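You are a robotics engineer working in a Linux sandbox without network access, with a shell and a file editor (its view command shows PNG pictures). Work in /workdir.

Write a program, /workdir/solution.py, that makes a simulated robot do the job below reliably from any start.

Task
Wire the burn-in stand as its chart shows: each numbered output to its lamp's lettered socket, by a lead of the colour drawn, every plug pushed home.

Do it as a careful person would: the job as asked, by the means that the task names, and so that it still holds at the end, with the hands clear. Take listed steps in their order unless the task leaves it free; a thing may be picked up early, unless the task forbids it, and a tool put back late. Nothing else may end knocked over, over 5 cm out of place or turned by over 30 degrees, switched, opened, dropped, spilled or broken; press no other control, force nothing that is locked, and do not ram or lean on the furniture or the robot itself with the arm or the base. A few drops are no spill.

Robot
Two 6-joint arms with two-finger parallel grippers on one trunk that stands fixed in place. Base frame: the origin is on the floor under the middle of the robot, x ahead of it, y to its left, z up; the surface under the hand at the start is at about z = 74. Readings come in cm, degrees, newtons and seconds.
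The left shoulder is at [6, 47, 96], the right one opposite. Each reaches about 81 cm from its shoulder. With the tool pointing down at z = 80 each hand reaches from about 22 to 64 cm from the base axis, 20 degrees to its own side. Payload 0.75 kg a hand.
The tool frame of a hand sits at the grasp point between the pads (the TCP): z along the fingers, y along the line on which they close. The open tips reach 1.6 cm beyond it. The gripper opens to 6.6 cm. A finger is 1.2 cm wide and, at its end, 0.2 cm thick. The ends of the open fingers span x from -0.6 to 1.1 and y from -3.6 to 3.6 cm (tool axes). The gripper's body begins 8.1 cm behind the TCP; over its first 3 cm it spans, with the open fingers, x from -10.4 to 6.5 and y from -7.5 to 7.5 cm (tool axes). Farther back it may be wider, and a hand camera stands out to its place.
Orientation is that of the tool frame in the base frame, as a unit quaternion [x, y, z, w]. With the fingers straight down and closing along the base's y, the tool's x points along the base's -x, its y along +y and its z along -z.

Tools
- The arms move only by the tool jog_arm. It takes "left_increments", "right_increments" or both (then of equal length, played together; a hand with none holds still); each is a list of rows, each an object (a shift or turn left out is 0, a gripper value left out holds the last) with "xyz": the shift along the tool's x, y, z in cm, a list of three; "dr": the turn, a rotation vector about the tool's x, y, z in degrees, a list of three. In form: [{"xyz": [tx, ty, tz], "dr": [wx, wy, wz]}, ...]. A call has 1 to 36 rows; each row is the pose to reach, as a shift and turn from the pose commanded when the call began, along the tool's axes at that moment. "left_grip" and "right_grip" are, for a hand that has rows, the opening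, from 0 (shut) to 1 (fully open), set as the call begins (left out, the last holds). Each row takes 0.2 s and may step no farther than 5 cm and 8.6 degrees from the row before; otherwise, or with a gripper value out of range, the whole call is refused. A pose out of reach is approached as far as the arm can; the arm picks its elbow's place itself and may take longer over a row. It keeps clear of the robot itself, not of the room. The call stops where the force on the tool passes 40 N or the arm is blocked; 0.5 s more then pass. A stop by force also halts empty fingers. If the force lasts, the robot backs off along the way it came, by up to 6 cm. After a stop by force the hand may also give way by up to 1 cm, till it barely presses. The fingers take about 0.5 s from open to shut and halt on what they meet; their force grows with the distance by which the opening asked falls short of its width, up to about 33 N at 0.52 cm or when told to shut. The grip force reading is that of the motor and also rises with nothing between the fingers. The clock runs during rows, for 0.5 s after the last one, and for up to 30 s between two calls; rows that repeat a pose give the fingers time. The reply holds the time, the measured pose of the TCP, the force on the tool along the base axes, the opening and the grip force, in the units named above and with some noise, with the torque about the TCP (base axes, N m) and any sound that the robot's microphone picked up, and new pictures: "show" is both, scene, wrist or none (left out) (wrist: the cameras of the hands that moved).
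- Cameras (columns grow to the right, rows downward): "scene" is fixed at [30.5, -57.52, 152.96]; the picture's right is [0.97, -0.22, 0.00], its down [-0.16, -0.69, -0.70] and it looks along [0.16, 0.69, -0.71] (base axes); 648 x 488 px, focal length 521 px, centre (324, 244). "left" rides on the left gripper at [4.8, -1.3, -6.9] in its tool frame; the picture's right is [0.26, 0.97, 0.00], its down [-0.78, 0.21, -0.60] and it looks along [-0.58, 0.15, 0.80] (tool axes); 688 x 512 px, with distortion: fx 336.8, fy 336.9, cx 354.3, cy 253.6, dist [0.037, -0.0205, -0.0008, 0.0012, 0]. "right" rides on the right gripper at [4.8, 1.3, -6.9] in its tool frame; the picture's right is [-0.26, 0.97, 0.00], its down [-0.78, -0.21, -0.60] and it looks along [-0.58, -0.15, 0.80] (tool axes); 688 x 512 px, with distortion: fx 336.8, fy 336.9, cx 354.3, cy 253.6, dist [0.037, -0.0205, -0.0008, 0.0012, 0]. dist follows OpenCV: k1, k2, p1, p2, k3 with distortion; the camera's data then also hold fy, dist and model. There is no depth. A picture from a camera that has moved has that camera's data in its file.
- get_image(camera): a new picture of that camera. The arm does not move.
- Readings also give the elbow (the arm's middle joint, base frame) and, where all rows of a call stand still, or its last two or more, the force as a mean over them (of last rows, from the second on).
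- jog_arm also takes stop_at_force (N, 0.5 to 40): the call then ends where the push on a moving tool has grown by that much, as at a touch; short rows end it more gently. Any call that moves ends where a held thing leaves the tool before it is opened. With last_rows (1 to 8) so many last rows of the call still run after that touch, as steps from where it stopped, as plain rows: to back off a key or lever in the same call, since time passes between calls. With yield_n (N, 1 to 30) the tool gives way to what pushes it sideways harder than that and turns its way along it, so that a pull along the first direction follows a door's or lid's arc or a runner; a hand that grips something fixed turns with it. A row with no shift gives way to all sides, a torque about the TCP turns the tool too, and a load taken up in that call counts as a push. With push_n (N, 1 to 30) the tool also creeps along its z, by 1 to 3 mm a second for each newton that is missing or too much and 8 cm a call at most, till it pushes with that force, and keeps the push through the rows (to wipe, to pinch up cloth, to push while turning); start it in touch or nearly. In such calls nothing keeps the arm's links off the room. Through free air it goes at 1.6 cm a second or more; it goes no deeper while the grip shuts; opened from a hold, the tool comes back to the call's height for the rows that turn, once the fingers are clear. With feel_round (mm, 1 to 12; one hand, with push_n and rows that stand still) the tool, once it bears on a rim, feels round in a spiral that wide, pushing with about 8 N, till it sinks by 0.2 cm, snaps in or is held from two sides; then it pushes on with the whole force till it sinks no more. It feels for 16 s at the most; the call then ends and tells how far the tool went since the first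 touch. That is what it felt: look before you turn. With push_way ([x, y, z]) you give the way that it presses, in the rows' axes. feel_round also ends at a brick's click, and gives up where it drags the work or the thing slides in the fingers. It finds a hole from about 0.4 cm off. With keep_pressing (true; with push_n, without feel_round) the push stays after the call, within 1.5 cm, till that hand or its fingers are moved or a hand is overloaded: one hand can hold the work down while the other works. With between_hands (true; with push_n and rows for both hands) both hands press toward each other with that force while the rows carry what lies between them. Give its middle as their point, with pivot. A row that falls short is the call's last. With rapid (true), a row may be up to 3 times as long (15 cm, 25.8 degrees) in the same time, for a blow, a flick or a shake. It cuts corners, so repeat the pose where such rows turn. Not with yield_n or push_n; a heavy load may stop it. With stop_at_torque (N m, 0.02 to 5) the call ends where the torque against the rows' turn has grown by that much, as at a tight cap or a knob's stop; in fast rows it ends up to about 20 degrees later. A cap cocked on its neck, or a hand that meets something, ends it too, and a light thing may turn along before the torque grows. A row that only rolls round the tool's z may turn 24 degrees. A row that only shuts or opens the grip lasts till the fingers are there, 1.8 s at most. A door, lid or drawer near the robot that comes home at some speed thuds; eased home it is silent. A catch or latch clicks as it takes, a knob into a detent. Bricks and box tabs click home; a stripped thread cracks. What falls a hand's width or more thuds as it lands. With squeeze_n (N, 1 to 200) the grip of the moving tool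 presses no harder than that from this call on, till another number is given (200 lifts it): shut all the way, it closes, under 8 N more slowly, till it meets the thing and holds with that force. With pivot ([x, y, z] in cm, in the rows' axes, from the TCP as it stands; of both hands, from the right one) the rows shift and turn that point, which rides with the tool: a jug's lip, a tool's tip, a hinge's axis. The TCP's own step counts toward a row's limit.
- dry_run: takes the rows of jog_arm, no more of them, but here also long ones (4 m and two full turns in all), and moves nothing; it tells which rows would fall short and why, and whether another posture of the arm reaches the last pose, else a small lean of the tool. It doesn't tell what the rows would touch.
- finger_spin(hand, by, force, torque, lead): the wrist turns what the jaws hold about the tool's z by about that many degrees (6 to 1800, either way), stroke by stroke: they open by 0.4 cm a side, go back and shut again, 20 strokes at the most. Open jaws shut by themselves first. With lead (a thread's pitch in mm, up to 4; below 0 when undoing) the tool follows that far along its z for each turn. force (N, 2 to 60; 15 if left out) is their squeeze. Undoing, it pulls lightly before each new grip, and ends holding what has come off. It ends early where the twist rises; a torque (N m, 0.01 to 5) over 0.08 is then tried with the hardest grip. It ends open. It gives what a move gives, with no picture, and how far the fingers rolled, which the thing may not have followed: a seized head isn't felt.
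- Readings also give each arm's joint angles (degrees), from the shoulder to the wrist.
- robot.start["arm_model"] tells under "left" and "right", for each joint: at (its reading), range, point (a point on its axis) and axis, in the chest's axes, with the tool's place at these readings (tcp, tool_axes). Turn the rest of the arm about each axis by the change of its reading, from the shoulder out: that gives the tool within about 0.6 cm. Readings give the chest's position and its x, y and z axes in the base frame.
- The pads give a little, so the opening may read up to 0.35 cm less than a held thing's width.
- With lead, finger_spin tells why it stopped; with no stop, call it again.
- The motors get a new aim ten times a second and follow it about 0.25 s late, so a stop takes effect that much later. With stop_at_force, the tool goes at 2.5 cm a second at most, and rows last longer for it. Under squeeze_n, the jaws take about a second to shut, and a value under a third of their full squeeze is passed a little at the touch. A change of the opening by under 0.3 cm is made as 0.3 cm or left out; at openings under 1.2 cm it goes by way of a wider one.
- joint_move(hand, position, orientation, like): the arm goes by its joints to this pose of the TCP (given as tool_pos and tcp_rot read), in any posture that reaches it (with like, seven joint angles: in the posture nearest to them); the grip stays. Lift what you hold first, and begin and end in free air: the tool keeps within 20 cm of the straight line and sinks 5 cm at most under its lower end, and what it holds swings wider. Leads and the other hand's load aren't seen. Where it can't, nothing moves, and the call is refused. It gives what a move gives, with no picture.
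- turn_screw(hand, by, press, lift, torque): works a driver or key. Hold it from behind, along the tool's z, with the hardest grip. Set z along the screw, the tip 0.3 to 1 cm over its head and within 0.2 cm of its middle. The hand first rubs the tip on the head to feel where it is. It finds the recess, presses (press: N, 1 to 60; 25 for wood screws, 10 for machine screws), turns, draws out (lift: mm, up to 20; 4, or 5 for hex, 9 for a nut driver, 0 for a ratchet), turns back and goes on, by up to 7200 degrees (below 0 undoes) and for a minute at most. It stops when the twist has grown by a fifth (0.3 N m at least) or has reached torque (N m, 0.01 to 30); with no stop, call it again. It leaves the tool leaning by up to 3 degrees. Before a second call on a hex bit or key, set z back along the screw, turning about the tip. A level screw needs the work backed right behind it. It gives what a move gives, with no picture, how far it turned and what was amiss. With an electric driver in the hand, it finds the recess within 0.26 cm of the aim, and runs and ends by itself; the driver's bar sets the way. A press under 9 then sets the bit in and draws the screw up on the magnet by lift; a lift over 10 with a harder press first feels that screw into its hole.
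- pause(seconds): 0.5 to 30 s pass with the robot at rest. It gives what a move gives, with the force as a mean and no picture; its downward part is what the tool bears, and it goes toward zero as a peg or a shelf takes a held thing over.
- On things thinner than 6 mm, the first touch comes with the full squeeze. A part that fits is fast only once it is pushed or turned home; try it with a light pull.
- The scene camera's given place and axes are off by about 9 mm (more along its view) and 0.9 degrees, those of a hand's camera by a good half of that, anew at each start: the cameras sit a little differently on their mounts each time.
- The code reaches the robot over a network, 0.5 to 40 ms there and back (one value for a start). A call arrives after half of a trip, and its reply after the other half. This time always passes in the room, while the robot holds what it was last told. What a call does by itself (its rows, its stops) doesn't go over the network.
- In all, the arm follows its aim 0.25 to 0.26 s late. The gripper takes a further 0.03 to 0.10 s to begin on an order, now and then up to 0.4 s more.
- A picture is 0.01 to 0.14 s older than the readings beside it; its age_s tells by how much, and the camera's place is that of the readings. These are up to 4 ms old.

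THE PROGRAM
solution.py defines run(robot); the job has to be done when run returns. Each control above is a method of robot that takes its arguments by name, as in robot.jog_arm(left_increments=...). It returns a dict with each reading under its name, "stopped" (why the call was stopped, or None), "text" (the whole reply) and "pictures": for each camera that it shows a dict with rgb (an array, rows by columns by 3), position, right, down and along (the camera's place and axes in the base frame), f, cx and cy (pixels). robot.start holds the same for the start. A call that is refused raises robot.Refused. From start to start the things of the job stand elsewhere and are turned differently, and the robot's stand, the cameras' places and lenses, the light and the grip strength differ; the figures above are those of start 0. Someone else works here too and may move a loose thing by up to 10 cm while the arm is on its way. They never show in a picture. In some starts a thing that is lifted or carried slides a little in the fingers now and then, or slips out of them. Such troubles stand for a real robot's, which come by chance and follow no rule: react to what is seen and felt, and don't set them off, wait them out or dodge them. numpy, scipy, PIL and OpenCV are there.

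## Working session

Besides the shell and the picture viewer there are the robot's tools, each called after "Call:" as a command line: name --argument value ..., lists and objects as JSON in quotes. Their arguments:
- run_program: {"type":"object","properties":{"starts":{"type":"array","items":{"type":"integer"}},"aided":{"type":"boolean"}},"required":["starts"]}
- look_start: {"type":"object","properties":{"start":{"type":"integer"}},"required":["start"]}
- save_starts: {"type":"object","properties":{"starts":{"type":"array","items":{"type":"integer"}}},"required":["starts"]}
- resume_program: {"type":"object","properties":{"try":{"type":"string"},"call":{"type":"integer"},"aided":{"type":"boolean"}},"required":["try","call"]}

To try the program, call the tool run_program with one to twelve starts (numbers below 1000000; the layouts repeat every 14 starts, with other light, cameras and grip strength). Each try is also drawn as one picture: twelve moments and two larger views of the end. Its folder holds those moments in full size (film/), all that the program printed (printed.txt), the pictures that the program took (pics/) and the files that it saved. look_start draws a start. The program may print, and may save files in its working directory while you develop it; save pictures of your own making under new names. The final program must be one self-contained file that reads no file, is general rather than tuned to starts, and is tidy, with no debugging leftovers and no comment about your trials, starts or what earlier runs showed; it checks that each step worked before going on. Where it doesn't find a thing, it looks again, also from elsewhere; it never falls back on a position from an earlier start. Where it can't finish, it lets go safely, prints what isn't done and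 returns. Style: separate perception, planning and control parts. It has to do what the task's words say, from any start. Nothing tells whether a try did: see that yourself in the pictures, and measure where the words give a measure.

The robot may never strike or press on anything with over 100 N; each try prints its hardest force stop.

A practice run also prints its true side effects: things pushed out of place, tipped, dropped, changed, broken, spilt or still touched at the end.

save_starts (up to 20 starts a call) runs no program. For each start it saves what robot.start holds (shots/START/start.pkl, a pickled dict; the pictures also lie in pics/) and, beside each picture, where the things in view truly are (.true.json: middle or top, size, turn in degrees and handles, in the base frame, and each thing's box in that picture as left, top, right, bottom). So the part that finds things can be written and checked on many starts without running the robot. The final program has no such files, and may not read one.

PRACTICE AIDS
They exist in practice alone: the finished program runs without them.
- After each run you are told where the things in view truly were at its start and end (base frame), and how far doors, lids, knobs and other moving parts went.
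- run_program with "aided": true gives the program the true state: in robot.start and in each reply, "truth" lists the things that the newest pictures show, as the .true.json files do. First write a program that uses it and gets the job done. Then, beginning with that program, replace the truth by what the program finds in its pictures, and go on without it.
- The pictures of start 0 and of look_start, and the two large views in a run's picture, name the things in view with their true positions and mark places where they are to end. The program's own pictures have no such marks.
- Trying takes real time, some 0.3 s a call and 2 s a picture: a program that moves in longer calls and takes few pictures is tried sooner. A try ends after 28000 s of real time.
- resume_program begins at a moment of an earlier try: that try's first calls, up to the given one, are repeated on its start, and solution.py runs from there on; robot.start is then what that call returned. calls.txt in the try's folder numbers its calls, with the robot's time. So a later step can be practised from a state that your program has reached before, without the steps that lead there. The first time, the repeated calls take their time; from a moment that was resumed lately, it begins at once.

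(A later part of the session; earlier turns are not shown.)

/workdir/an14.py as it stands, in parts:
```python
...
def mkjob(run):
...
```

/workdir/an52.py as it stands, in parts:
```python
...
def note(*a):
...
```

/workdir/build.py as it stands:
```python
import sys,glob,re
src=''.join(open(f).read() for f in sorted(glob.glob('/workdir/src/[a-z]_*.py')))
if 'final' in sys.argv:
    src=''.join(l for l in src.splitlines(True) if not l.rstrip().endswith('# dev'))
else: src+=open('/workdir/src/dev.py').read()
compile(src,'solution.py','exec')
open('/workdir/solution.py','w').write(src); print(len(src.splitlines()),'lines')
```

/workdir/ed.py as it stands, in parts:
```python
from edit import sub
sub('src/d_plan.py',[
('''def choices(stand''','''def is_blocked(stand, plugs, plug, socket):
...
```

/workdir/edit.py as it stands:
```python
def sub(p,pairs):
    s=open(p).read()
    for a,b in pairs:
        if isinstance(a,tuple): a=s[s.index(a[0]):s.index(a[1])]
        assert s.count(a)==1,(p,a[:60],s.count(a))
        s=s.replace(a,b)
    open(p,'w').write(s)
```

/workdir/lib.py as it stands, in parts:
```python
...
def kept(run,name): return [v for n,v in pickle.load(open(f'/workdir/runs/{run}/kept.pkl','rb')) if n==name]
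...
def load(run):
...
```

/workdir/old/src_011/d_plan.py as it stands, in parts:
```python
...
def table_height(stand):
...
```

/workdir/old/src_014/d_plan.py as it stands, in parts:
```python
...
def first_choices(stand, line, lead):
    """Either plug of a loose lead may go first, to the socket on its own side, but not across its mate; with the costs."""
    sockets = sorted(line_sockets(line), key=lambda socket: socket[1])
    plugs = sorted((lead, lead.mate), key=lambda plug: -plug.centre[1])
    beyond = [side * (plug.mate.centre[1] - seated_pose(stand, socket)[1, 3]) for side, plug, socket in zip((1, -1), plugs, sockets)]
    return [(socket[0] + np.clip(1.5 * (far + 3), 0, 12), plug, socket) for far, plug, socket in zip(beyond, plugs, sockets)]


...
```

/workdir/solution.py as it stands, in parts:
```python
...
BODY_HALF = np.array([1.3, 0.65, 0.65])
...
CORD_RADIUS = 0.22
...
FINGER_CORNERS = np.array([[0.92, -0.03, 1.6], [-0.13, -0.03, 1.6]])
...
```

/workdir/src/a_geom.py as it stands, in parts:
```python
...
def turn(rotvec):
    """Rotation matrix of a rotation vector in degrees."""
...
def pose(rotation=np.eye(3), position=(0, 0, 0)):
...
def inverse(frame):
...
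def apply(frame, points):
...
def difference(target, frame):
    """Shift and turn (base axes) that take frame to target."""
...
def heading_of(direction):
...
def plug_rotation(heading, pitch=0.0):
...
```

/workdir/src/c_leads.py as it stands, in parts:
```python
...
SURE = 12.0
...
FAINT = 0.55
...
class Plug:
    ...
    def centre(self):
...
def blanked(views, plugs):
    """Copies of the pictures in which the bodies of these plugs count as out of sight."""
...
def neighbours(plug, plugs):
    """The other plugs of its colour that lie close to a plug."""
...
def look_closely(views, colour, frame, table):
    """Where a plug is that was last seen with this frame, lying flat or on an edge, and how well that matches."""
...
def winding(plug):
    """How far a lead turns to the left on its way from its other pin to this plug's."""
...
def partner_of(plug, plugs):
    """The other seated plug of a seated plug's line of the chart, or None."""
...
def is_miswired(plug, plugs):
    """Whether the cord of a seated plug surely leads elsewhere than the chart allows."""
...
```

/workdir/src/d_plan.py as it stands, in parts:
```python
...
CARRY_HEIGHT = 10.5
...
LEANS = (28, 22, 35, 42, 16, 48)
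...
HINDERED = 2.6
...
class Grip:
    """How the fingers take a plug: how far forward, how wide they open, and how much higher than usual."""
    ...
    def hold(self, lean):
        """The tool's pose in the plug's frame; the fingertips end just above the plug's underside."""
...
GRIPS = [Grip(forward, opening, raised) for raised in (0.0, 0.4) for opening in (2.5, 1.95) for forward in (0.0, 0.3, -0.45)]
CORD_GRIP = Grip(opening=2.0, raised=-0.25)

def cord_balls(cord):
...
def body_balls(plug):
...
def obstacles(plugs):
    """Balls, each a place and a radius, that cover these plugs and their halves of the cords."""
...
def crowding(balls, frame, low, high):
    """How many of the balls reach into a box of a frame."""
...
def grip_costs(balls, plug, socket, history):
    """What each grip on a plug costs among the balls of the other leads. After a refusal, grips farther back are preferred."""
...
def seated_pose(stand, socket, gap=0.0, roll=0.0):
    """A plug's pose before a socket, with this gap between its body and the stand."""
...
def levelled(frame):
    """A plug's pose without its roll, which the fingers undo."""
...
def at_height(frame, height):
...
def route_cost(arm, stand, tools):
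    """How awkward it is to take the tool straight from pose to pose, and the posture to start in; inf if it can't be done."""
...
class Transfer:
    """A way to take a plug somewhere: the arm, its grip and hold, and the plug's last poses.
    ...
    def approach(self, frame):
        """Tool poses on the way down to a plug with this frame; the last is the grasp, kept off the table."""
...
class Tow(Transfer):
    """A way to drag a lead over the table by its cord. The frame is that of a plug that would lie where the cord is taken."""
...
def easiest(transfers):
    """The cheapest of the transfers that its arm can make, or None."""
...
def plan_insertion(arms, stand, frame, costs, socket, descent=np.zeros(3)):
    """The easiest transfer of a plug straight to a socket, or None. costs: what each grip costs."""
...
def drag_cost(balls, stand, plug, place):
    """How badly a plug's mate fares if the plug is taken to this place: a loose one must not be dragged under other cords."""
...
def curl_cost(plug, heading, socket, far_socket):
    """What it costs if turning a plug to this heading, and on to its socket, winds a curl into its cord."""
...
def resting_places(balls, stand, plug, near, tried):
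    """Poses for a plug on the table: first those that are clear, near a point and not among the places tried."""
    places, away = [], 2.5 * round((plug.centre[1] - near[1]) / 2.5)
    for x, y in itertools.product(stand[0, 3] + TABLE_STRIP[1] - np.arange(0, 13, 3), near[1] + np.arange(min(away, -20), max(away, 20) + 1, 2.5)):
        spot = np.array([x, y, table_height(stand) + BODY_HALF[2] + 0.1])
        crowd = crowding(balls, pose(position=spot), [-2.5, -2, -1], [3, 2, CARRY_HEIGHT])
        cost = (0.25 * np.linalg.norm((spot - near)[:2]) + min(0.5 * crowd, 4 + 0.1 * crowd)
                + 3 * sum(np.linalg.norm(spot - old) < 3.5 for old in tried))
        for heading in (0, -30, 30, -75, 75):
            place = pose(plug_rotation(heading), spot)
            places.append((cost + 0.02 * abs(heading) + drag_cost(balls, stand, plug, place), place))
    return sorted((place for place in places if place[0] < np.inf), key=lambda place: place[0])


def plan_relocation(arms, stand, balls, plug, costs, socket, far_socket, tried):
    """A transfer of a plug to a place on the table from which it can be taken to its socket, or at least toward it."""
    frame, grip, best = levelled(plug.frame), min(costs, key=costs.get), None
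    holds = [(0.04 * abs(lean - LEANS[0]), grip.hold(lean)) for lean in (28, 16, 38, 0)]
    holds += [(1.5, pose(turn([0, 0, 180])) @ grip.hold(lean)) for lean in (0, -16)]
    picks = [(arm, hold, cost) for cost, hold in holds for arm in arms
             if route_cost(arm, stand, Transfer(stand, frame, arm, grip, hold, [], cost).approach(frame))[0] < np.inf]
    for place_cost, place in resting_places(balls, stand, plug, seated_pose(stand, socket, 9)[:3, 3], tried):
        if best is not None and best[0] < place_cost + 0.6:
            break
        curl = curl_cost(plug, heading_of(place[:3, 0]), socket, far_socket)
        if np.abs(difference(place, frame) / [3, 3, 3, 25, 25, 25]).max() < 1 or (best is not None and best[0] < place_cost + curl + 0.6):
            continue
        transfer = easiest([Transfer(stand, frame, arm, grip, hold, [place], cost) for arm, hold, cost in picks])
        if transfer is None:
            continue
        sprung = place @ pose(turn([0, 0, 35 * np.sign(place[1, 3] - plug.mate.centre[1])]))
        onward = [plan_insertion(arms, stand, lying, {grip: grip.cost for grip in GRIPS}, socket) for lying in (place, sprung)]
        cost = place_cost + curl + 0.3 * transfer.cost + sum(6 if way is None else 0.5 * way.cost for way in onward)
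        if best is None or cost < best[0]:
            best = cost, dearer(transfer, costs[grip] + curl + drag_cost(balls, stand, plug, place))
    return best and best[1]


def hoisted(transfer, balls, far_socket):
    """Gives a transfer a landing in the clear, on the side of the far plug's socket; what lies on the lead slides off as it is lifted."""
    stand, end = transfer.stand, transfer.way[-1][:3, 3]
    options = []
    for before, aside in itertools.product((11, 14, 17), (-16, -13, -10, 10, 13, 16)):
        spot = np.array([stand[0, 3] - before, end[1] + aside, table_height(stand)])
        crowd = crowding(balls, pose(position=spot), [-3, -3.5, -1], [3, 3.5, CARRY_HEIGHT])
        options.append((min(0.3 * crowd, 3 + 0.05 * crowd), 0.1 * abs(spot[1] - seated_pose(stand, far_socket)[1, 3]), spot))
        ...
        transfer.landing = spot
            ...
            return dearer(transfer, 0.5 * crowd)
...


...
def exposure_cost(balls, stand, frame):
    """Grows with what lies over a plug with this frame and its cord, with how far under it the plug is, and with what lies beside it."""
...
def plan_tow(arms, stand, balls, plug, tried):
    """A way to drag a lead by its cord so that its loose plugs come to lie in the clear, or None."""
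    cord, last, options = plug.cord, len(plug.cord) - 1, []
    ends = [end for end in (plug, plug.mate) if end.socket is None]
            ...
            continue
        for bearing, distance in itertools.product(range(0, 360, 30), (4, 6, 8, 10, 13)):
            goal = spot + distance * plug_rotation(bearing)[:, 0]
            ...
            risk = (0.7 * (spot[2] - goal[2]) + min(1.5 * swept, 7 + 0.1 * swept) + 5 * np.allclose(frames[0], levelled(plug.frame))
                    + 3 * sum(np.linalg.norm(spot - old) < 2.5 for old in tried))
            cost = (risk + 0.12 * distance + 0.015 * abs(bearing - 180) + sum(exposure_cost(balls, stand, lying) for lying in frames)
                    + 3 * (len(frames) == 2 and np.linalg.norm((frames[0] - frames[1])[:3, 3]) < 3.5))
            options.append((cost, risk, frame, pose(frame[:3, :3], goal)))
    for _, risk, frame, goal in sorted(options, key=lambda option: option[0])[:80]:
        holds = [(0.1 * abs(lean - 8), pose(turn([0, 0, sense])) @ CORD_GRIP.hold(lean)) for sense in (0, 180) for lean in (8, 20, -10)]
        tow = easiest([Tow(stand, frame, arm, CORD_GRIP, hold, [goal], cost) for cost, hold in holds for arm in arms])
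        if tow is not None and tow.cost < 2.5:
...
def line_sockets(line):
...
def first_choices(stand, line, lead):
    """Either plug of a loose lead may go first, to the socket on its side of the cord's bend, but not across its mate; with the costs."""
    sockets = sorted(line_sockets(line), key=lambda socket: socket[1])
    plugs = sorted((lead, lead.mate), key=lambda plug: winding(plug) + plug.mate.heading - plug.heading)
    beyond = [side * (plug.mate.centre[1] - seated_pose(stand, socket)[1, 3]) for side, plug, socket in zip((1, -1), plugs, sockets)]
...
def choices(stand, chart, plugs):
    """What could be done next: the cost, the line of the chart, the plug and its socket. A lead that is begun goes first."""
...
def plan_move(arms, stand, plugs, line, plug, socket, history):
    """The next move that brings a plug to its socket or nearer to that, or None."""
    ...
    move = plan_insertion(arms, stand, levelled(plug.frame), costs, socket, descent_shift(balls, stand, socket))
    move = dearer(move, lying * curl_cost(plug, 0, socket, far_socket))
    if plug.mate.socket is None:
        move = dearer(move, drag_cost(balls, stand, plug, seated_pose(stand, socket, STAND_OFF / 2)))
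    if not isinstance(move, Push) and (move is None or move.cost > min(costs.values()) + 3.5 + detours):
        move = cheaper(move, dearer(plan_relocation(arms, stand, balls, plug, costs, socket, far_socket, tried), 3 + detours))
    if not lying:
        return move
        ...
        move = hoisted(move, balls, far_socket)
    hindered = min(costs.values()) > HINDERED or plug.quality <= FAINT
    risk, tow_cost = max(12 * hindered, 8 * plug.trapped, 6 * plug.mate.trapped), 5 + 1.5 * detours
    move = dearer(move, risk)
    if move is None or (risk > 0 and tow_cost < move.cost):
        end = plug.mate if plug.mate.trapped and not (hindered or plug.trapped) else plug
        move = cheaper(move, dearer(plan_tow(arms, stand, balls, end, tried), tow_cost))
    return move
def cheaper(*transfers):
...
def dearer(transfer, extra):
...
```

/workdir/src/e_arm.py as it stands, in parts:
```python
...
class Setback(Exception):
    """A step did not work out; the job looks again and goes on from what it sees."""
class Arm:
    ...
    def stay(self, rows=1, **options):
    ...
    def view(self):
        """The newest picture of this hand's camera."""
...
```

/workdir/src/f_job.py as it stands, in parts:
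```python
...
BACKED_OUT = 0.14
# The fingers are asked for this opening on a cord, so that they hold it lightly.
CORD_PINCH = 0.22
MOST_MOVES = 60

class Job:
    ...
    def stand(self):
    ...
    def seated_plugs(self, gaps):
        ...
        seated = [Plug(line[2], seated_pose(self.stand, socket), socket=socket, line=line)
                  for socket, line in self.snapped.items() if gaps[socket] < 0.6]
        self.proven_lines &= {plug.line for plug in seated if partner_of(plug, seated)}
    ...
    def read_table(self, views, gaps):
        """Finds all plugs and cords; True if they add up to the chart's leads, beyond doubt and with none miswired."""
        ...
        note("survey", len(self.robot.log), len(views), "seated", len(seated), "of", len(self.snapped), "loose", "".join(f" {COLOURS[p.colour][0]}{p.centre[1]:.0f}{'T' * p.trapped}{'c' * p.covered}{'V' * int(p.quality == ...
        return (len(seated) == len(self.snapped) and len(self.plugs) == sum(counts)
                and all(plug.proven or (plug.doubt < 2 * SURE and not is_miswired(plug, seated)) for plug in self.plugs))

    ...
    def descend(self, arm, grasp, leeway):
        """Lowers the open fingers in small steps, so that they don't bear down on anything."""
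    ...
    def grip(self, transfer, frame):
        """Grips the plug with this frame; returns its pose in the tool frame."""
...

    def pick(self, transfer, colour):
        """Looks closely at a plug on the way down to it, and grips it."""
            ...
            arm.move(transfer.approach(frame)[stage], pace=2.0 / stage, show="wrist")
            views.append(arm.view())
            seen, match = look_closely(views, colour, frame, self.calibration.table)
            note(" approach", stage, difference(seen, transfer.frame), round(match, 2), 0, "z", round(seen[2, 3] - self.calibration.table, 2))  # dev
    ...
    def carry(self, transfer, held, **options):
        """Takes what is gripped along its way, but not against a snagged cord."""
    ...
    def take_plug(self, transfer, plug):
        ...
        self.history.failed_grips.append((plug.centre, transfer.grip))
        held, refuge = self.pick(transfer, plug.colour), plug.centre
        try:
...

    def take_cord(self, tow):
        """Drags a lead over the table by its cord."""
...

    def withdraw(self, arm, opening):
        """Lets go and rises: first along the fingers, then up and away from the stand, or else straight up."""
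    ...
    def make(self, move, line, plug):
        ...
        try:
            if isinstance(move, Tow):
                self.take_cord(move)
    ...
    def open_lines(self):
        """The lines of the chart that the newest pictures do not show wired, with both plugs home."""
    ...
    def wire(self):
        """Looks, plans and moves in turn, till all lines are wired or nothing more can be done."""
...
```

```bash
cd /workdir; cp -r src old/src_017b; cat > e60.py <<'EOF'
from edit import sub
sub('src/f_job.py',[
('''# The fingers are asked for this opening on a cord, so that they hold it lightly.
CORD_PINCH = 0.22
MOST_MOVES = 60''','MOST_MOVES = 80'),
('if gaps[socket] < 0.6]','if gaps[socket] < 1.1]'),
('''        return (len(seated) == len(self.snapped) and len(self.plugs) == sum(counts)
                and all(plug.proven or (plug.doubt < 2 * SURE and not is_miswired(plug, seated)) for plug in self.plugs))''',
'''        pending = [plug for plug in self.plugs if partner_of(plug, seated) is None] or self.plugs
        return (len(seated) == len(self.snapped) and len(self.plugs) == sum(counts)
                and all(plug.proven or plug.doubt < 2 * SURE for plug in pending)
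                and not any(is_miswired(plug, seated) for plug in seated))'''),
('''    def pick(self, transfer, colour):''','''    def pick(self, transfer, plug):'''),
('''            views.append(arm.view())
            seen, match = look_closely(views, colour, frame, self.calibration.table)''',
'''            views += blanked([arm.view()], neighbours(plug, self.plugs))
            seen, match = look_closely(views, plug.colour, frame, self.calibration.table)'''),
('self.pick(transfer, plug.colour), plug.centre','self.pick(transfer, plug), plug.centre'),
(('''    def take_cord(self, tow):''','''    def withdraw('''),
'''    def take_cord(self, transfer):
        """Takes a lead by its cord, and drags or carries it."""
        arm = transfer.arm
        _, near, over, grasp = transfer.approach(transfer.frame)
        self.history.tried_spots.append(apply(grasp, FINGER_CORNERS).mean(0))
        arm.move(near, over, pace=1.5)
        self.descend(arm, grasp, 0.55)
        held = inverse(arm.tool) @ transfer.frame
        arm.stay(4, opening=0)
        note(" cord", arm.opening, arm.reply[arm.side + "_grip_force"])  # dev
        if not 0.1 < arm.opening < 2 * CORD_RADIUS + 0.1:
            raise Setback("the fingers did not close on the cord alone")
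        self.carry(transfer, held)

'''),
('if isinstance(move, Tow):','if move.grip is CORD_GRIP:'),
])
sub('src/d_plan.py',[
('CORD_GRIP = Grip(opening=2.0, raised=-0.25)','CORD_GRIP = Grip(opening=2.0, raised=-0.35)'),
('''        cost = (0.25 * np.linalg.norm((spot - near)[:2]) + min(0.5 * crowd, 4 + 0.1 * crowd)
''','''        cost = (0.25 * np.linalg.norm((spot - near)[:2]) + min(0.5 * crowd, 4 + 0.1 * crowd) + max(0, 7 - np.linalg.norm(spot - plug.mate.centre))
'''),
(('def plan_relocation(','def hoisted('),
'''def plug_holds(grip):
    """Ways to hold a plug that is only to be moved on the table, each with its cost."""
    return ([(0.04 * abs(lean - LEANS[0]), grip.hold(lean)) for lean in (28, 16, 38, 0)]
            + [(1.5, pose(turn([0, 0, 180])) @ grip.hold(lean)) for lean in (0, -16)])


def cord_holds(spot=np.eye(4)):
    """Ways to hold a cord at a spot, each with its cost."""
    return [(0.1 * abs(lean - 8), spot @ pose(turn([0, 0, sense])) @ CORD_GRIP.hold(lean)) for sense in (0, 180) for lean in (8, 20, -10)]


def cord_spots(stand, balls, plug, indices):
    """Those of the points of a plug's cord that the fingers can get at: each index, and the frame of a plug that would lie there."""
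    cord = plug.cord
    for index in indices:
        height = max(cord[index, 2] - 0.7, table_height(stand)) + BODY_HALF[2]
        frame = at_height(pose(plug_rotation(heading_of(cord[index - 1] - cord[index + 1])), cord[index]), height)
        around = np.vstack([balls, cord_balls(cord[:max(index - 3, 0)]), cord_balls(cord[index + 4:]), body_balls(plug), body_balls(plug.mate)])
        if frame[0, 3] < stand[0, 3] - 3 and not crowding(around, frame, [-1.0, -1.5, -1], [1.2, 1.5, CARRY_HEIGHT]):
            yield index, frame


def plan_relocation(arms, stand, balls, plug, grip, holds, socket, far_socket, tried):
    """A transfer of a plug to a place on the table from which it can be taken to its socket, or at least toward it."""
    frame, best = levelled(plug.frame), None
    picks = [(arm, hold, cost) for cost, hold in holds for arm in arms
             if route_cost(arm, stand, Transfer(stand, frame, arm, grip, hold, [], cost).approach(frame))[0] < np.inf]
    for place_cost, place in resting_places(balls, stand, plug, seated_pose(stand, socket, 9)[:3, 3], tried):
        if not picks or (best is not None and best[0] < place_cost + 0.6):
            break
        curl = curl_cost(plug, heading_of(place[:3, 0]), socket, far_socket)
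        if np.abs(difference(place, frame) / [3, 3, 3, 25, 25, 25]).max() < 1 or (best is not None and best[0] < place_cost + curl + 0.6):
            continue
        transfer = easiest([Transfer(stand, frame, arm, grip, hold, [place], cost) for arm, hold, cost in picks])
        if transfer is None:
            continue
        sprung = place @ pose(turn([0, 0, 35 * np.sign(place[1, 3] - plug.mate.centre[1])]))
        onward = [plan_insertion(arms, stand, lying, {grip: grip.cost for grip in GRIPS}, socket) for lying in (place, sprung)]
        cost = place_cost + curl + 0.3 * transfer.cost + sum(6 if way is None else 0.5 * way.cost for way in onward)
        if best is None or cost < best[0]:
            best = cost, dearer(transfer, drag_cost(balls, stand, plug, place))
    return best and best[1]


def plan_cord_lift(arms, stand, balls, plug, socket, far_socket, tried):
    """A relocation of a plug that the fingers can't get at, by the cord just behind it; None if something lies over it."""
    frame = levelled(plug.frame)
    spots = [(0.3 * abs(index - 4) + 3 * sum(np.linalg.norm(spot[:3, 3] - old) < 2.0 for old in tried), spot)
             for index, spot in cord_spots(stand, balls, plug, range(3, 10))]
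    if not spots or plug.quality <= FAINT or plug.trapped or crowding(balls, frame, [-6, -1.2, 1.5], [2.3, 1.2, CARRY_HEIGHT]):
        return None
    cost, spot = min(spots, key=lambda option: option[0])
    return dearer(plan_relocation(arms, stand, balls, plug, CORD_GRIP, cord_holds(inverse(frame) @ spot), socket, far_socket, tried), cost)


'''),
(('''    cord, last, options = plug.cord, len(plug.cord) - 1, []''','''        for bearing, distance in'''),
'''    last, options = len(plug.cord) - 1, []
    ends = [end for end in (plug, plug.mate) if end.socket is None]
    for index, frame in cord_spots(stand, balls, plug, range(3, last - 2, 2)):
        spot = frame[:3, 3]
'''),
('''        holds = [(0.1 * abs(lean - 8), pose(turn([0, 0, sense])) @ CORD_GRIP.hold(lean)) for sense in (0, 180) for lean in (8, 20, -10)]
        tow = easiest([Tow(stand, frame, arm, CORD_GRIP, hold, [goal], cost) for cost, hold in holds for arm in arms])''',
'''        tow = easiest([Tow(stand, frame, arm, CORD_GRIP, hold, [goal], cost) for cost, hold in cord_holds() for arm in arms])'''),
("to the socket on its side of the cord's bend, but","to the socket on its own side, but"),
("key=lambda plug: winding(plug) + plug.mate.heading - plug.heading)","key=lambda plug: -plug.centre[1])"),
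('''    move = dearer(move, lying * curl_cost(plug, 0, socket, far_socket))
''',''),
('''    if not isinstance(move, Push) and (move is None or move.cost > min(costs.values()) + 3.5 + detours):
        move = cheaper(move, dearer(plan_relocation(arms, stand, balls, plug, costs, socket, far_socket, tried), 3 + detours))
''','''    grip = min(costs, key=costs.get)
    if not isinstance(move, Push) and (move is None or move.cost > costs[grip] + 3.5 + detours):
        relocation = plan_relocation(arms, stand, balls, plug, grip, plug_holds(grip), socket, far_socket, tried)
        move = cheaper(move, dearer(relocation, costs[grip] + 3 + detours))
'''),
('hindered = min(costs.values()) > HINDERED','hindered = costs[grip] > HINDERED'),
('''    move = dearer(move, risk)
''','''    move = dearer(move, risk)
    if hindered:
        move = cheaper(move, dearer(plan_cord_lift(arms, stand, balls, plug, socket, far_socket, tried), 4 + detours))
'''),
])
EOF
python3 e60.py && python3 build.py && cat an14.py && time python3 an52.py "(('017_start35',(388,)),('017_start34',(655,)),('017_start31',(1037,)))" plan
```

```text
2124 lines
exec(open('lib.py').read())
def mkjob(run):
    log,ch,V,C=loadcal(run)
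    class Rb: start=log[0][2]
    Rb.log=log
    J=Job(Rb); J.calibration.place,J.calibration.errors=C.place,C.errors
    J.chart=[(0, 2, 0), (1, 0, 1), (2, 1, 1), (3, 5, 0), (4, 3, 1), (5, 4, 0), (6, 7, 0), (7, 6, 1)]
    return J,V
def replay(J,V,rec):
    call,n,plugs=rec; W=[v for v in V if v.call<call][-n:]
    J.snapped={p[3]:next(l for l in J.chart if p[3] in line_sockets(l)) for p in plugs if p[3]}
    t=time.time(); ok=J.read_table(W,{k:0.0 for k in J.snapped}); t1=time.time(); pl=J.plan(); 
    return W,pl,ok,t1-t,time.time()-t1
def draw(J,W,pl,y0=-55,y1=55,s=7):
    im,px,G=topdown(W,75,x0=17,x1=58,y0=y0,y1=y1,s=s)
    for p in J.plugs:
        cv2.arrowedLine(im,px(p.centre),px(apply(p.frame,[3,0,0])),(255,0,255) if p.cord is None else (0,0,0) if p.trapped else (255,255,255),1)
        if p.cord is not None: cv2.polylines(im,[np.array([px(q) for q in p.cord])],False,(255,128,0),1)
    if pl:
        m=pl[0]; cv2.arrowedLine(im,px(m.frame[:3,3]),px(m.way[-1][:3,3]),(255,255,0),2)
        cv2.putText(im,f'{type(m).__name__} {m.socket} {m.arm.side} roll {m.roll} cost {m.cost:.1f}',(10,im.shape[0]-6),0,0.5,(255,255,255))
    return im
if __name__=='__main__':
  ims=[]
  for run,calls in (('010_start0',(38,521)),('010_start3',(38,422,503,674)),('010_start6',(38,463)),('010_start2',(38,116,324,646))):
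    J,V=mkjob(run)
    for rec in kept(run,'survey'):
        if rec[0] in calls:
            W,pl,ok,a,b=replay(J,V,rec); print(run,rec[0],ok,round(a,1),round(b,1)); ims.append(draw(J,W,pl))
  mont(ims,'tmp/m.png',2,1.0)
14 seated 8 of 8 loose  r44 r40 r20 r16 y14c y10 y-10 y-11 []
017_start35 388 True 12 [(array([38.82, 20.06, 74.71]), -32, 0.95), (array([36.47, 16.02, 74.74]), -33, 0.92), (array([43.93, 14.46, 74.76]), -23, 0.9), (array([42.38, 10.1 , 74.75]), -19, 0.9)]
14 seated 9 of 9 loose  r10 r8c r4 y-17 y-17T y-34 y-35 []
017_start34 655 True 12 [(array([36.97,  3.81, 74.38]), -27, 0.93), (array([ 38.32, -16.8 ,  74.7 ]), -84, 0.85), (array([39.03,  7.87, 74.5 ]), -27, 0.83), (array([ 38.25, -35.16,  74.43]), 3, 0.8)]
14 seated 14 of 14 loose  y19 y18 [((0, 5), 38, ''), ((1, 4), 38, '')]
017_start31 1037 True 12 [(array([36.37, 17.72, 74.88]), -65, 0.67), (array([37.96, 18.62, 74.71]), -39, 0.88)]
real	0m43.205s
user	0m51.869s
sys	0m1.058s
```

View /workdir/tmp/m.png

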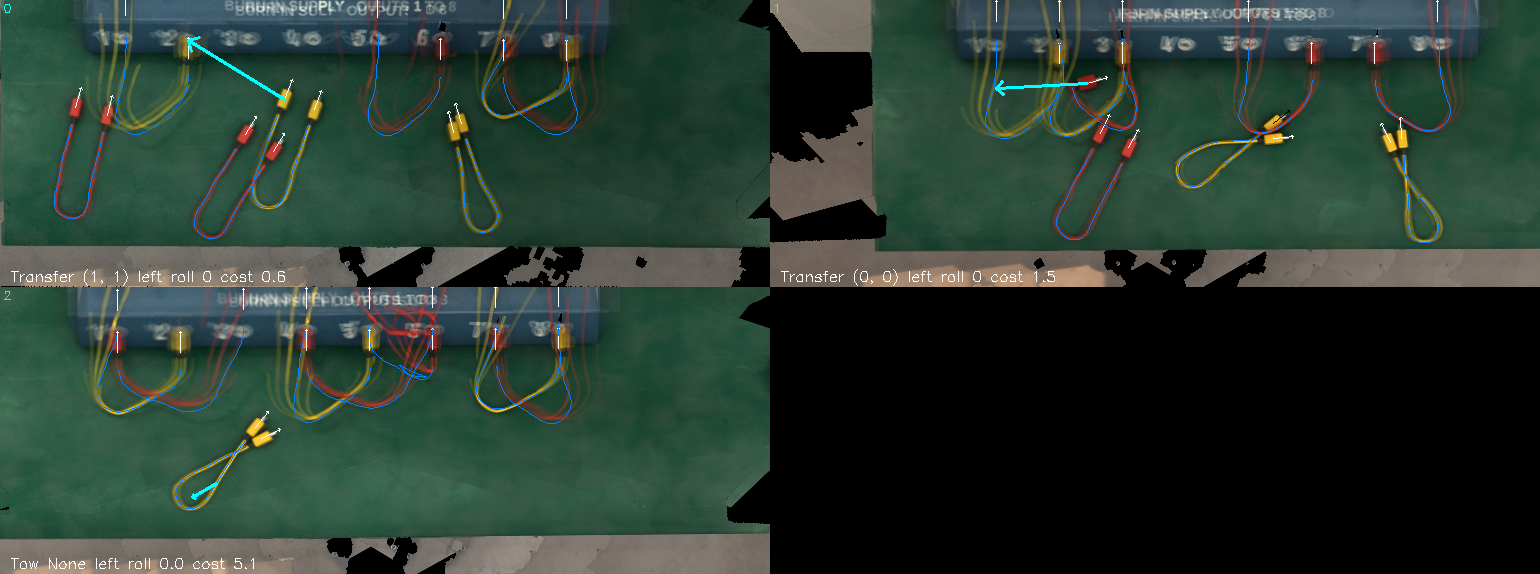

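```bash
cd /workdir; cat > an53.py <<'EOF'
exec(open('an14.py').read().split("if __name__")[0])
def note(*a): pass
import os
if not os.path.exists('tmp/vs.pkl'):
    out=[]
    for run,calls in (('017_start35',(388,)),('017_start34',(655,)),('017_start31',(1037,))):
        WANT=lambda i:any(c-32<i<c for c in calls)
        J,V=mkjob(run)
        for call,n,plugs in kept(run,'survey'):
            if call in calls:
                W=[v for v in V if v.call<call][-n:][:14]
                J.snapped={p[3]:next(l for l in J.chart if p[3] in line_sockets(l)) for p in plugs if p[3]}
                J.read_table(W,{k:0.0 for k in J.snapped}); out.append((run,J.plugs))
    pickle.dump(out,open('tmp/vs.pkl','wb'))
for run,plugs in pickle.load(open('tmp/vs.pkl','rb')):
    WANT=lambda i:False
    J,V=mkjob(run); J.plugs=plugs; arms=J.arms.values()
    for cost,line,plug,socket in choices(J.stand,J.chart,plugs):
        if np.linalg.norm(plug.centre-plug.mate.centre)<3:
            balls=obstacles([o for o in plugs if o not in (plug,plug.mate)])
            costs=grip_costs(balls,plug,socket,J.history); g=min(costs,key=costs.get)
            m=plan_move(arms,J.stand,plugs,line,plug,socket,J.history)
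            c=plan_cord_lift(arms,J.stand,balls,plug,socket,line_sockets(line)[1-socket[0]],[])
            print(run,plug.centre,round(plug.heading),socket,round(cost,1),'grip',GRIPS.index(g),round(costs[g],1),'spots',[i for i,_ in cord_spots(J.stand,balls,plug,range(3,20))],
              m and (type(m).__name__,m.socket,m.grip is CORD_GRIP,round(m.cost,1),m.way[-1][:2,3]), c and (round(c.cost,1),c.way[-1][:2,3]))
EOF
time python3 an53.py
```

```text
017_start35 [39.2  -9.75 74.74] 15 (1, 3) 4.9 grip 0 4.0 spots [4, 5, 6, 7, 8, 9, 10, 11, 12, 13, 14, 15, 16, 17, 18, 19] ('Tow', None, True, np.float64(5.0), array([ 29.31, -10.99])) (1.2, array([39.92,  5.17]))
017_start35 [ 40.42 -10.88  74.75] 17 (0, 4) 15.9 grip 0 4.0 spots [5, 6, 7, 8, 9, 10, 11, 12, 13, 14, 15, 16, 17, 18, 19] ('Tow', None, True, np.float64(5.0), array([ 28.59, -12.82])) (1.5, array([39.92,  6.21]))
017_start34 [ 38.32 -16.8   74.7 ] -84 (1, 3) -2.1 grip 0 4.0 spots [6, 7, 8, 9, 10, 11, 12, 13, 14, 15, 16, 17, 18, 19] ('Tow', None, True, np.float64(5.0), array([28.99,  7.35])) None
017_start34 [ 40.39 -16.82  74.57] -50 (0, 4) 6.6 grip 0 4.0 spots [7, 8, 9, 10, 11, 12, 13, 14, 15, 16, 17, 18, 19] ('Tow', None, True, np.float64(5.0), array([28.4,  7.8])) None
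017_start34 [ 37.71 -33.57  74.8 ] 26 (1, 6) 2.8 grip 0 4.0 spots [10, 11, 12, 13, 14, 15, 16, 17, 18, 19] ('Tow', None, True, np.float64(5.0), array([ 28.31, -45.14])) None
017_start34 [ 38.25 -35.16  74.43] 3 (0, 7) 1.8 grip 0 4.0 spots [10, 11, 12, 13, 14, 15, 16, 17, 18, 19] ('Tow', None, True, np.float64(5.0), array([ 34.3, -47.3])) None
017_start31 [37.96 18.62 74.71] -39 (1, 1) 1.3 grip 0 4.0 spots [10, 11, 12, 13, 14, 15, 16, 17, 18, 19] ('Tow', None, True, np.float64(5.1), array([28. , 27.6])) None
017_start31 [36.37 17.72 74.88] -65 (0, 2) 7.2 grip 0 4.0 spots [8, 9, 10, 11, 12, 13, 14, 15, 16, 17, 18, 19] ('Tow', None, True, np.float64(5.0), array([28.82, 27.78])) (1.2, array([36.27, 25.17]))
real	0m42.041s
user	0m52.578s
sys	0m0.829s
```

```bash
cd /workdir; cat > e61.py <<'EOF'
from edit import sub
sub('src/d_plan.py',[
('''    spots = [(0.3 * abs(index - 4) + 3''','''    spots = [(0.2 * abs(index - 4) + 3'''),
('range(3, 10))]','range(3, 14))]'),
('''                    + 3 * sum(np.linalg.norm(spot - old) < 2.5 for old in tried))
            cost = (risk + 0.12 * distance + 0.015 * abs(bearing - 180) + sum(exposure_cost(balls, stand, lying) for lying in frames)
                    + 3 * (len(frames) == 2 and np.linalg.norm((frames[0] - frames[1])[:3, 3]) < 3.5))
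''','''                    + 3 * sum(np.linalg.norm(spot - old) < 2.5 for old in tried)
                    + 2 * (len(frames) == 2 and np.linalg.norm((frames[0] - frames[1])[:3, 3]) < 3.0))
            cost = risk + 0.12 * distance + 0.015 * abs(bearing - 180) + sum(exposure_cost(balls, stand, lying) for lying in frames)
'''),
])
EOF
python3 e61.py; time python3 an53.py; cat > t3.py <<'EOF'
def test(J,robot):
    J.wire()
    print(J.open_lines())
EOF
python3 mktest.py 017_start34 655 t3.py; sed -n 650,660p runs/017_start34/calls.txt | cut -c1-150
```

```text
017_start35 [39.2  -9.75 74.74] 15 (1, 3) 4.9 grip 0 4.0 spots [4, 5, 6, 7, 8, 9, 10, 11, 12, 13, 14, 15, 16, 17, 18, 19] ('Tow', None, True, np.float64(5.0), array([ 29.31, -10.99])) (1.2, array([39.92,  5.17]))
017_start35 [ 40.42 -10.88  74.75] 17 (0, 4) 15.9 grip 0 4.0 spots [5, 6, 7, 8, 9, 10, 11, 12, 13, 14, 15, 16, 17, 18, 19] ('Tow', None, True, np.float64(5.0), array([ 30.59, -12.82])) (1.4, array([39.92,  6.21]))
017_start34 [ 38.32 -16.8   74.7 ] -84 (1, 3) -2.1 grip 0 4.0 spots [6, 7, 8, 9, 10, 11, 12, 13, 14, 15, 16, 17, 18, 19] ('Tow', None, True, np.float64(5.0), array([29.23,  5.46])) None
017_start34 [ 40.39 -16.82  74.57] -50 (0, 4) 6.6 grip 0 4.0 spots [7, 8, 9, 10, 11, 12, 13, 14, 15, 16, 17, 18, 19] ('Tow', None, True, np.float64(5.0), array([28.4,  7.8])) None
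017_start34 [ 37.71 -33.57  74.8 ] 26 (1, 6) 2.8 grip 0 4.0 spots [10, 11, 12, 13, 14, 15, 16, 17, 18, 19] ('Tow', None, True, np.float64(5.0), array([ 28.31, -45.14])) (np.float64(3.1), array([ 42.31, -28.82]))
017_start34 [ 38.25 -35.16  74.43] 3 (0, 7) 1.8 grip 0 4.0 spots [10, 11, 12, 13, 14, 15, 16, 17, 18, 19] ('Tow', None, True, np.float64(5.0), array([ 34.3, -47.3])) (np.float64(2.3), array([ 36.31, -42.83]))
017_start31 [37.96 18.62 74.71] -39 (1, 1) 1.3 grip 0 4.0 spots [10, 11, 12, 13, 14, 15, 16, 17, 18, 19] ('Tow', None, True, np.float64(5.1), array([28. , 27.6])) (1.2, array([36.27, 29.22]))
017_start31 [36.37 17.72 74.88] -65 (0, 2) 7.2 grip 0 4.0 spots [8, 9, 10, 11, 12, 13, 14, 15, 16, 17, 18, 19] ('Transfer', None, True, 4.8, array([36.27, 25.17])) (0.8, array([36.27, 25.17]))
650 2144.7 s jog_arm
651 2147.4 s jog_arm
652 2151.2 s jog_arm
653 2154.5 s jog_arm
654 2157.4 s jog_arm
655 2190.4 s jog_arm
656 2191.2 s joint_move
657 2195.2 s jog_arm
658 2198.2 s jog_arm
659 2199.7 s jog_arm
660 2201.1 s jog_arm
real	0m12.043s
user	0m12.120s
sys	0m0.076s
```

```bash
cd /workdir; cat > e62.py <<'EOF'
from edit import sub
sub('src/d_plan.py',[
('''    risk, tow_cost = max(12 * hindered, 8 * plug.trapped, 6 * plug.mate.trapped), 5 + 1.5 * detours
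''','''    touching = np.linalg.norm(plug.centre - plug.mate.centre) < 2.6
    risk, tow_cost = max(12 * hindered, 8 * plug.trapped, 6 * plug.mate.trapped), 5 + 1.5 * detours
'''),
('socket, far_socket, tried), 4 + detours))','socket, far_socket, tried), 5 - 4 * touching + detours))'),
])
EOF
python3 e62.py; python3 an53.py | cut -c1-70,130-; python3 mktest.py 017_start34 655 t3.py
```

```text
017_start35 [39.2  -9.75 74.74] 15 (1, 3) 4.9 grip 0 4.0 spots [4, 5, fer', None, True, np.float64(2.2), array([39.92,  5.17])) (1.2, array([39.92,  5.17]))
017_start35 [ 40.42 -10.88  74.75] 17 (0, 4) 15.9 grip 0 4.0 spots [5,sfer', None, True, np.float64(2.4), array([39.92,  6.21])) (1.4, array([39.92,  6.21]))
017_start34 [ 38.32 -16.8   74.7 ] -84 (1, 3) -2.1 grip 0 4.0 spots [6None, True, np.float64(5.0), array([29.23,  5.46])) None
017_start34 [ 40.39 -16.82  74.57] -50 (0, 4) 6.6 grip 0 4.0 spots [7,, True, np.float64(5.0), array([28.4,  7.8])) None
017_start34 [ 37.71 -33.57  74.8 ] 26 (1, 6) 2.8 grip 0 4.0 spots [10,e, np.float64(4.1), array([ 42.31, -28.82])) (np.float64(3.1), array([ 42.31, -28.82]))
017_start34 [ 38.25 -35.16  74.43] 3 (0, 7) 1.8 grip 0 4.0 spots [10, , np.float64(3.3), array([ 36.31, -42.83])) (np.float64(2.3), array([ 36.31, -42.83]))
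017_start31 [37.96 18.62 74.71] -39 (1, 1) 1.3 grip 0 4.0 spots [10, 1 np.float64(2.2), array([36.27, 29.22])) (1.2, array([36.27, 29.22]))
017_start31 [36.37 17.72 74.88] -65 (0, 2) 7.2 grip 0 4.0 spots [8, 9, True, np.float64(1.8), array([36.27, 25.17])) (0.8, array([36.27, 25.17]))
```

Call:
resume_program --try "017_start34" --call 654

```text
start 34: the program ran to its end; ended at 6934 s after 1635 calls; force stops 0; side effects: none; picture: runs/018_start34/film.png
truly, at the start (base frame, cm): red lead middle [30.0, 10.2, 74.3]; red plug middle [39.2, 8.0, 74.6], turned -119.0 degrees; red plug middle [37.1, 3.9, 74.6], turned -118.0 degrees; yellow lead middle [27.3, 16.1, 74.4]; yellow plug middle [36.9, 16.7, 74.6], turned -98.0 degrees; yellow plug middle [36.0, 12.2, 74.7], turned -101.0 degrees; yellow lead middle [34.9, -34.7, 74.4]; yellow plug middle [44.9, -31.9, 74.6], turned -86.0 degrees; yellow plug middle [43.3, -36.5, 74.6], turned -81.0 degrees; red lead middle [36.3, 24.8, 74.3]; red plug middle [42.2, 32.3, 74.6], turned -53.0 degrees; red plug middle [45.0, 28.6, 74.6], turned -53.0 degrees; yellow lead middle [34.5, 1.7, 74.3]; yellow plug middle [44.1, -0.1, 74.6], turned -121.0 degrees; yellow plug middle [41.7, -4.1, 74.6], turned -121.0 degrees; red lead middle [35.7, -18.7, 74.4]
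truly, at the end (base frame, cm): red lead middle [44.9, -14.6, 78.5]; red plug middle [49.2, -4.3, 77.0], turned -90.0 degrees; red plug middle [55.2, -22.2, 82.8], turned -90.0 degrees; yellow lead middle [45.5, 21.6, 79.7]; yellow plug middle [55.2, 22.7, 82.8], turned -89.0 degrees; yellow plug middle [49.1, 13.8, 77.0], turned -93.0 degrees; yellow lead middle [45.7, -33.0, 77.9]; yellow plug middle [49.1, -40.2, 77.1], turned 90.0 degrees; yellow plug middle [55.2, -31.2, 82.8], turned -108.0 degrees; red lead middle [47.4, 14.6, 80.5]; red plug middle [55.2, 4.8, 82.8], turned -119.0 degrees; red plug middle [49.1, 22.7, 77.1], turned 107.0 degrees; yellow lead middle [44.0, 10.3, 78.1]; yellow plug middle [55.1, 13.7, 82.7], turned -90.0 degrees; yellow plug middle [49.2, 4.8, 77.0], turned -92.0 degrees; red lead middle [45.4, -14.5, 77.3]
[]
```

```bash
cd /workdir; python3 short.py 018_start34 | cut -c1-200
```

```text
19 L02 r(46,10,0.4) h-74 (0, 0) l l28 r0 g0 c1.2 | 14 9 of 9 r10 r8c r4 y-17 y-17T y-34 y-35
   SETBACK something is in the way of the fingers 30
60 L43 y(40,-17,-0.1) h-49 TOW 34,-3>28,8 h165 l Fl0 r0 gcord c5.0 | 28 9 of 9 r10 r8c r4 y-13?inf y-17T y-17 y-34 y-35 [('proud', (0, 1), (0.44)), ('proud', (0, 2), (0.22)), ('proud', (1, 2), (0.23))
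86 L76 y(38,-35,-0.2) h3 REL 42,-45 h0 r Fl2 r0 gcord c2.2 | 14 9 of 9 r10 r8c r4 y-5 y-5 y-34 y-35 [('proud', (0, 1), (0.43))]
112 L76 y(41,-45,0.1) h90 (0, 7) r l22 r0 g0 c0.8 | 14 9 of 9 r10 r8c r4 y-5 y-5 y-37 y-45 [('proud', (0, 1), (0.41))]
154 L76 y(35,-36,-0.0) h116 (1, 6) r l28 r0 g0 c0.0 | 14 10 of 10 r10 r8c r4 y-5 y-5 y-36 [('proud', (0, 1), (0.34)), ('proud', (0, 2), (0.2))]
193 L43 y(35,-5,0.1) h-50 REL 36,-13 h0 r l3 r0 gcord c2.8 | 14 11 of 11 r10 r8c r4 y-5 y-5 [('proud', (0, 1), (0.42))]
220 L43 y(35,-16,0.1) h2 (0, 4) r l28 r0 g0 c0.0 | 14 11 of 11 r10 r8c r4 y-7 y-16 [('proud', (0, 1), (0.41))]
257 L43 y(34,-6,0.1) h69 (1, 3) r l28 r0 g0 c0.5 | 14 12 of 12 r10 r8c r4 y-6 [('proud', (0, 1), (0.36)), ('proud', (0, 2), (0.18))]
298 L02 r(46,10,0.1) h-74 (0, 0) l l28 r0 g3 c2.3 | 14 13 of 13 r10 r8c r4 [('proud', (0, 1), (0.34)), ('proud', (0, 2), (0.17))]
   SETBACK the fingers did not close on the plug alone 309
324 L35 r(37,4,-0.2) h-31 REL 36,-12 h-30 l l38 r0 g0 c3.4 HOIST 33,-2 | 14 13 of 13 r10 r8c r4 [('proud', (0, 1), (0.43)), ('proud', (0, 2), (0.18)), ('proud', (1, 2), (0.21)), ('proud', (1, 3), (0.4
353 L35 r(32,-3,-0.0) h30 (0, 3) r l28 r0 g0 c0.0 | 14 13 of 13 r10 r-3 r-12 [('proud', (0, 1), (0.36)), ('proud', (1, 3), (0.4))]
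389 L35 r(38,-12,-0.0) h-48 (1, 5) r l28 r0 g0 c0.0 | 14 14 of 14 r10 r-12 [('proud', (0, 1), (0.34)), ('proud', (0, 2), (0.15)), ('proud', (1, 3), (0.34))]
426 L02 r(46,10,0.1) h-76 (0, 0) l l22 r0 g2 c17.4 | 14 15 of 15 r10 [('proud', (0, 1), (0.34)), ('proud', (1, 2), (0.32)), ('proud', (1, 3), (0.38))]
   SETBACK something is in the way of the fingers 435
450 L02 r(46,10,0.0) h-73 (0, 0) l l28 r0 g5 c17.9 | 14 15 of 15 r10 [('proud', (0, 1), (0.39)), ('proud', (1, 3), (0.5))]
   SETBACK something is in the way of the fingers 459
474 L02 r(46,10,0.1) h-74 (0, 0) l l28 r0 g9 c18.6 | 14 15 of 15 r10 [('proud', (0, 1), (0.37)), ('proud', (1, 3), (0.45))]
   SETBACK the fingers did not close on the plug alone 486
501 L02 r(46,9,0.0) h-72 TOW 43,11>34,6 h34 l l8 r0 gcord c19.3 | 14 15 of 15 r9 [('proud', (0, 1), (0.41)), ('proud', (0, 2), (0.24)), ('proud', (1, 2), (0.16)), ('proud', (1, 3), (0.26))]
   STOPPED 510 stopped in row 8 (left hand): the force on the tool changed by as much as was asked; the commanded pose now lies on th
   SETBACK the arm was stopped on its way 513
529 L02 r(41,8,0.0) h-37 REL 42,20 h0 l Fl0 r0 gcord c6.2 | 14 15 of 15 r8 [('proud', (0, 2), (0.3))]
556 L02 r(43,20,-0.1) h-15 (0, 0) l l28 r0 g3 c1.7 | 14 15 of 15 r20 [('proud', (0, 2), (0.38)), ('proud', (1, 3), (0.45))]
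   STOPPED 577 stopped in row 24 (left hand): the force on the tool changed by as much as was asked; the commanded pose now lies on t
   SETBACK the arm was stopped on its way 580
596 L02 r(37,15,-0.2) h16 (0, 0) l l28 r0 g3 c2.1 | 14 15 of 15 r15 [('proud', (0, 2), (0.22)), ('proud', (1, 3), (0.29))]
   SETBACK something holds the plug off its socket 626
641 L02 r(43,10,-0.1) h-11 (0, 0) l l28 r0 g2 c2.1 | 14 15 of 15 r10 [('proud', (0, 2), (0.19)), ('proud', (1, 3), (0.28))]
   SETBACK the plug can't be pushed home as it is held 665
680 L02 r(43,10,-0.1) h-13 (0, 0) l l28 r0 g0 c1.4 | 14 15 of 15 r10 [('proud', (0, 2), (0.15)), ('proud', (1, 3), (0.48))]
   SETBACK something holds the plug off its socket 710
725 L02 r(43,10,-0.2) h-12 (0, 0) l l28 r0 g2 c2.2 | 14 15 of 15 r10 [('proud', (0, 2), (0.37)), ('proud', (1, 3), (0.36))]
   SETBACK the plug has slid in the fingers 744
759 L02 r(43,9,-0.2) h-21 (0, 0) l l28 r0 g2 c2.0 | 14 15 of 15 r9 [('proud', (0, 2), (0.24))]
   STOPPED 779 stopped in row 26 (left hand): the force on the tool changed by as much as was asked; the commanded pose now lies on t
   SETBACK the arm was stopped on its way 782
798 L02 r(43,10,-0.1) h-16 (0, 0) l l28 r0 g3 c1.0 | 14 15 of 15 r10 [('proud', (0, 2), (0.31))]
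   SETBACK something is in the way of the fingers 808
823 L02 r(43,10,-0.0) h-24 (0, 0) l l28 r0 g0 c2.3 | 14 15 of 15 r10 [('proud', (0, 2), (0.28)), ('proud', (1, 4), (0.14)), ('proud', (1, 3), (0.47))]
   SETBACK something holds the plug off its socket 853
868 L02 r(43,10,-0.1) h-9 REL 36,15 h30 l l2 r0 gcord c8.0 | 14 15 of 15 r10 [('proud', (0, 2), (0.31)), ('proud', (1, 3), (0.33))]
895 L02 r(36,15,-0.1) h28 (0, 0) l l28 r0 g2 c0.7 | 14 15 of 15 r15 [('proud', (0, 2), (0.3)), ('proud', (1, 3), (0.5))]
   SETBACK the plug has slid in the fingers 921
936 L02 r(43,9,-0.1) h-17 (0, 0) l l28 r0 g0 c2.4 | 14 15 of 15 r9 [('proud', (0, 2), (0.22)), ('proud', (1, 3), (0.42))]
   SETBACK something holds the plug off its socket 966
981 L02 r(43,10,-0.1) h-6 (0, 0) l l28 r0 g0 c2.2 | 14 15 of 15 r10 [('proud', (0, 2), (0.23)), ('proud', (1, 3), (0.34))]
   SETBACK something holds the plug off its socket 1011
1026 L43 y(55,-4,8.1) h0 (1, 3) r l35 r0 g0 c0.4 | 14 15 of 15 r10 [('proud', (0, 2), (0.21)), ('proud', (1, 3), (0.3))]
1059 L21 y(49,5,2.2) h0 (0, 2) l l28 r0 g0 c4.0 | 14 15 of 15 r10 [('proud', (0, 2), (0.26))]
1092 L43 y(55,-4,8.1) h0 (1, 3) r l35 r0 g0 c0.4 | 14 15 of 15 r10 [('proud', (1, 3), (0.3))]
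1125 L02 r(43,10,-0.1) h-9 TOW 40,4>36,-3 h101 l Fl0 r0 gcord c10.3 | 14 15 of 15 r10
1151 L43 y(55,-4,8.1) h0 (1, 3) r l35 r0 g0 c0.4 | 14 15 of 15 r7T [('proud', (1, 3), (0.24))]
1184 L02 r(41,7,0.2) h-109 (0, 0) l l22 r0 g2 c16.8 | 14 15 of 15 r7T
   SETBACK the fingers did not close on the plug alone 1195
1210 L02 r(41,7,0.2) h-112 (0, 0) l l28 r0 g0 c18.0 | 14 15 of 15 r7T
   SETBACK the fingers did not close on the plug alone 1222
1237 L02 r(41,7,0.2) h-103 (0, 0) l l22 r0 g5 c19.4 | 14 15 of 15 r7T?12 [((1, 2), 12, '')]
   SETBACK the fingers did not close on the plug alone 1249
1264 L02 r(42,7,0.2) h-116 (0, 0) l l28 r0 g3 c20.6 | 14 15 of 15 r7T?12 [((1, 2), 12, '')] [('proud', (1, 2), (0.21))]
   SETBACK the plug has slid in the fingers 1279
1294 L02 r(40,14,-0.1) h0 REL 39,15 h-30 l l6 r0 gcord c9.2 | 14 15 of 15 r14
1321 L02 r(39,14,-0.1) h-38 (0, 0) l l16 r0 g2 c17.2 | 14 15 of 15 r14
   SETBACK the fingers did not close on the plug alone 1333
1348 L02 r(40,13,0.1) h-57 (0, 0) l l22 r0 g0 c18.5 | 14 15 of 15 r13 [('proud', (1, 2), (0.15))]
   SETBACK the fingers did not close on the plug alone 1360
1375 L02 r(39,13,0.3) h-65 (0, 0) l l28 r0 g5 c19.1 | 14 15 of 15 r13 [('proud', (1, 2), (0.15))]
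   SETBACK the plug has slid in the fingers 1391
1406 L02 r(38,15,-0.0) h11 REL 36,18 h75 l Fl3 r0 gcord c10.0 | 14 15 of 15 r15
1434 L02 r(39,17,-0.1) h17 (0, 0) l l28 r0 g0 c2.6 | 14 15 of 15 r17
   STOPPED 1446 stopped in row 24 (left hand): the force on the tool changed by as much as was asked; the commanded pose now lies on 
   SETBACK the arm was stopped on its way 1449
1465 L02 r(42,10,0.0) h-6 (0, 0) l l28 r0 g2 c17.4 | 14 15 of 15 r10
   SETBACK the fingers did not close on the plug alone 1477
1492 L02 r(42,8,0.2) h-30 TOW 40,6>36,-1 h62 l l8 r0 gcord c18.6 | 14 15 of 15 r8
1519 L02 r(39,7,-0.1) h-85 (0, 0) l l28 r0 g2 c16.4 | 14 15 of 15 r7T?12 [((1, 2), 12, '')]
   SETBACK something is in the way of the fingers 1529
1544 L02 r(40,7,-0.2) h-109 (0, 0) l l28 r0 g3 c21.6 | 14 15 of 15 r7T
   SETBACK something is in the way of the fingers 1554
1569 L02 r(39,8,0.1) h-72 (0, 0) l l28 r0 g5 c21.3 | 14 15 of 15 r8T
   SETBACK something is in the way of the fingers 1579
1594 L02 r(40,8,0.4) h-86 (0, 0) l l28 r0 g8 c23.6 | 14 15 of 15 r8T [('proud', (1, 2), (0.15))]
S 1636 14 16 of 16
```

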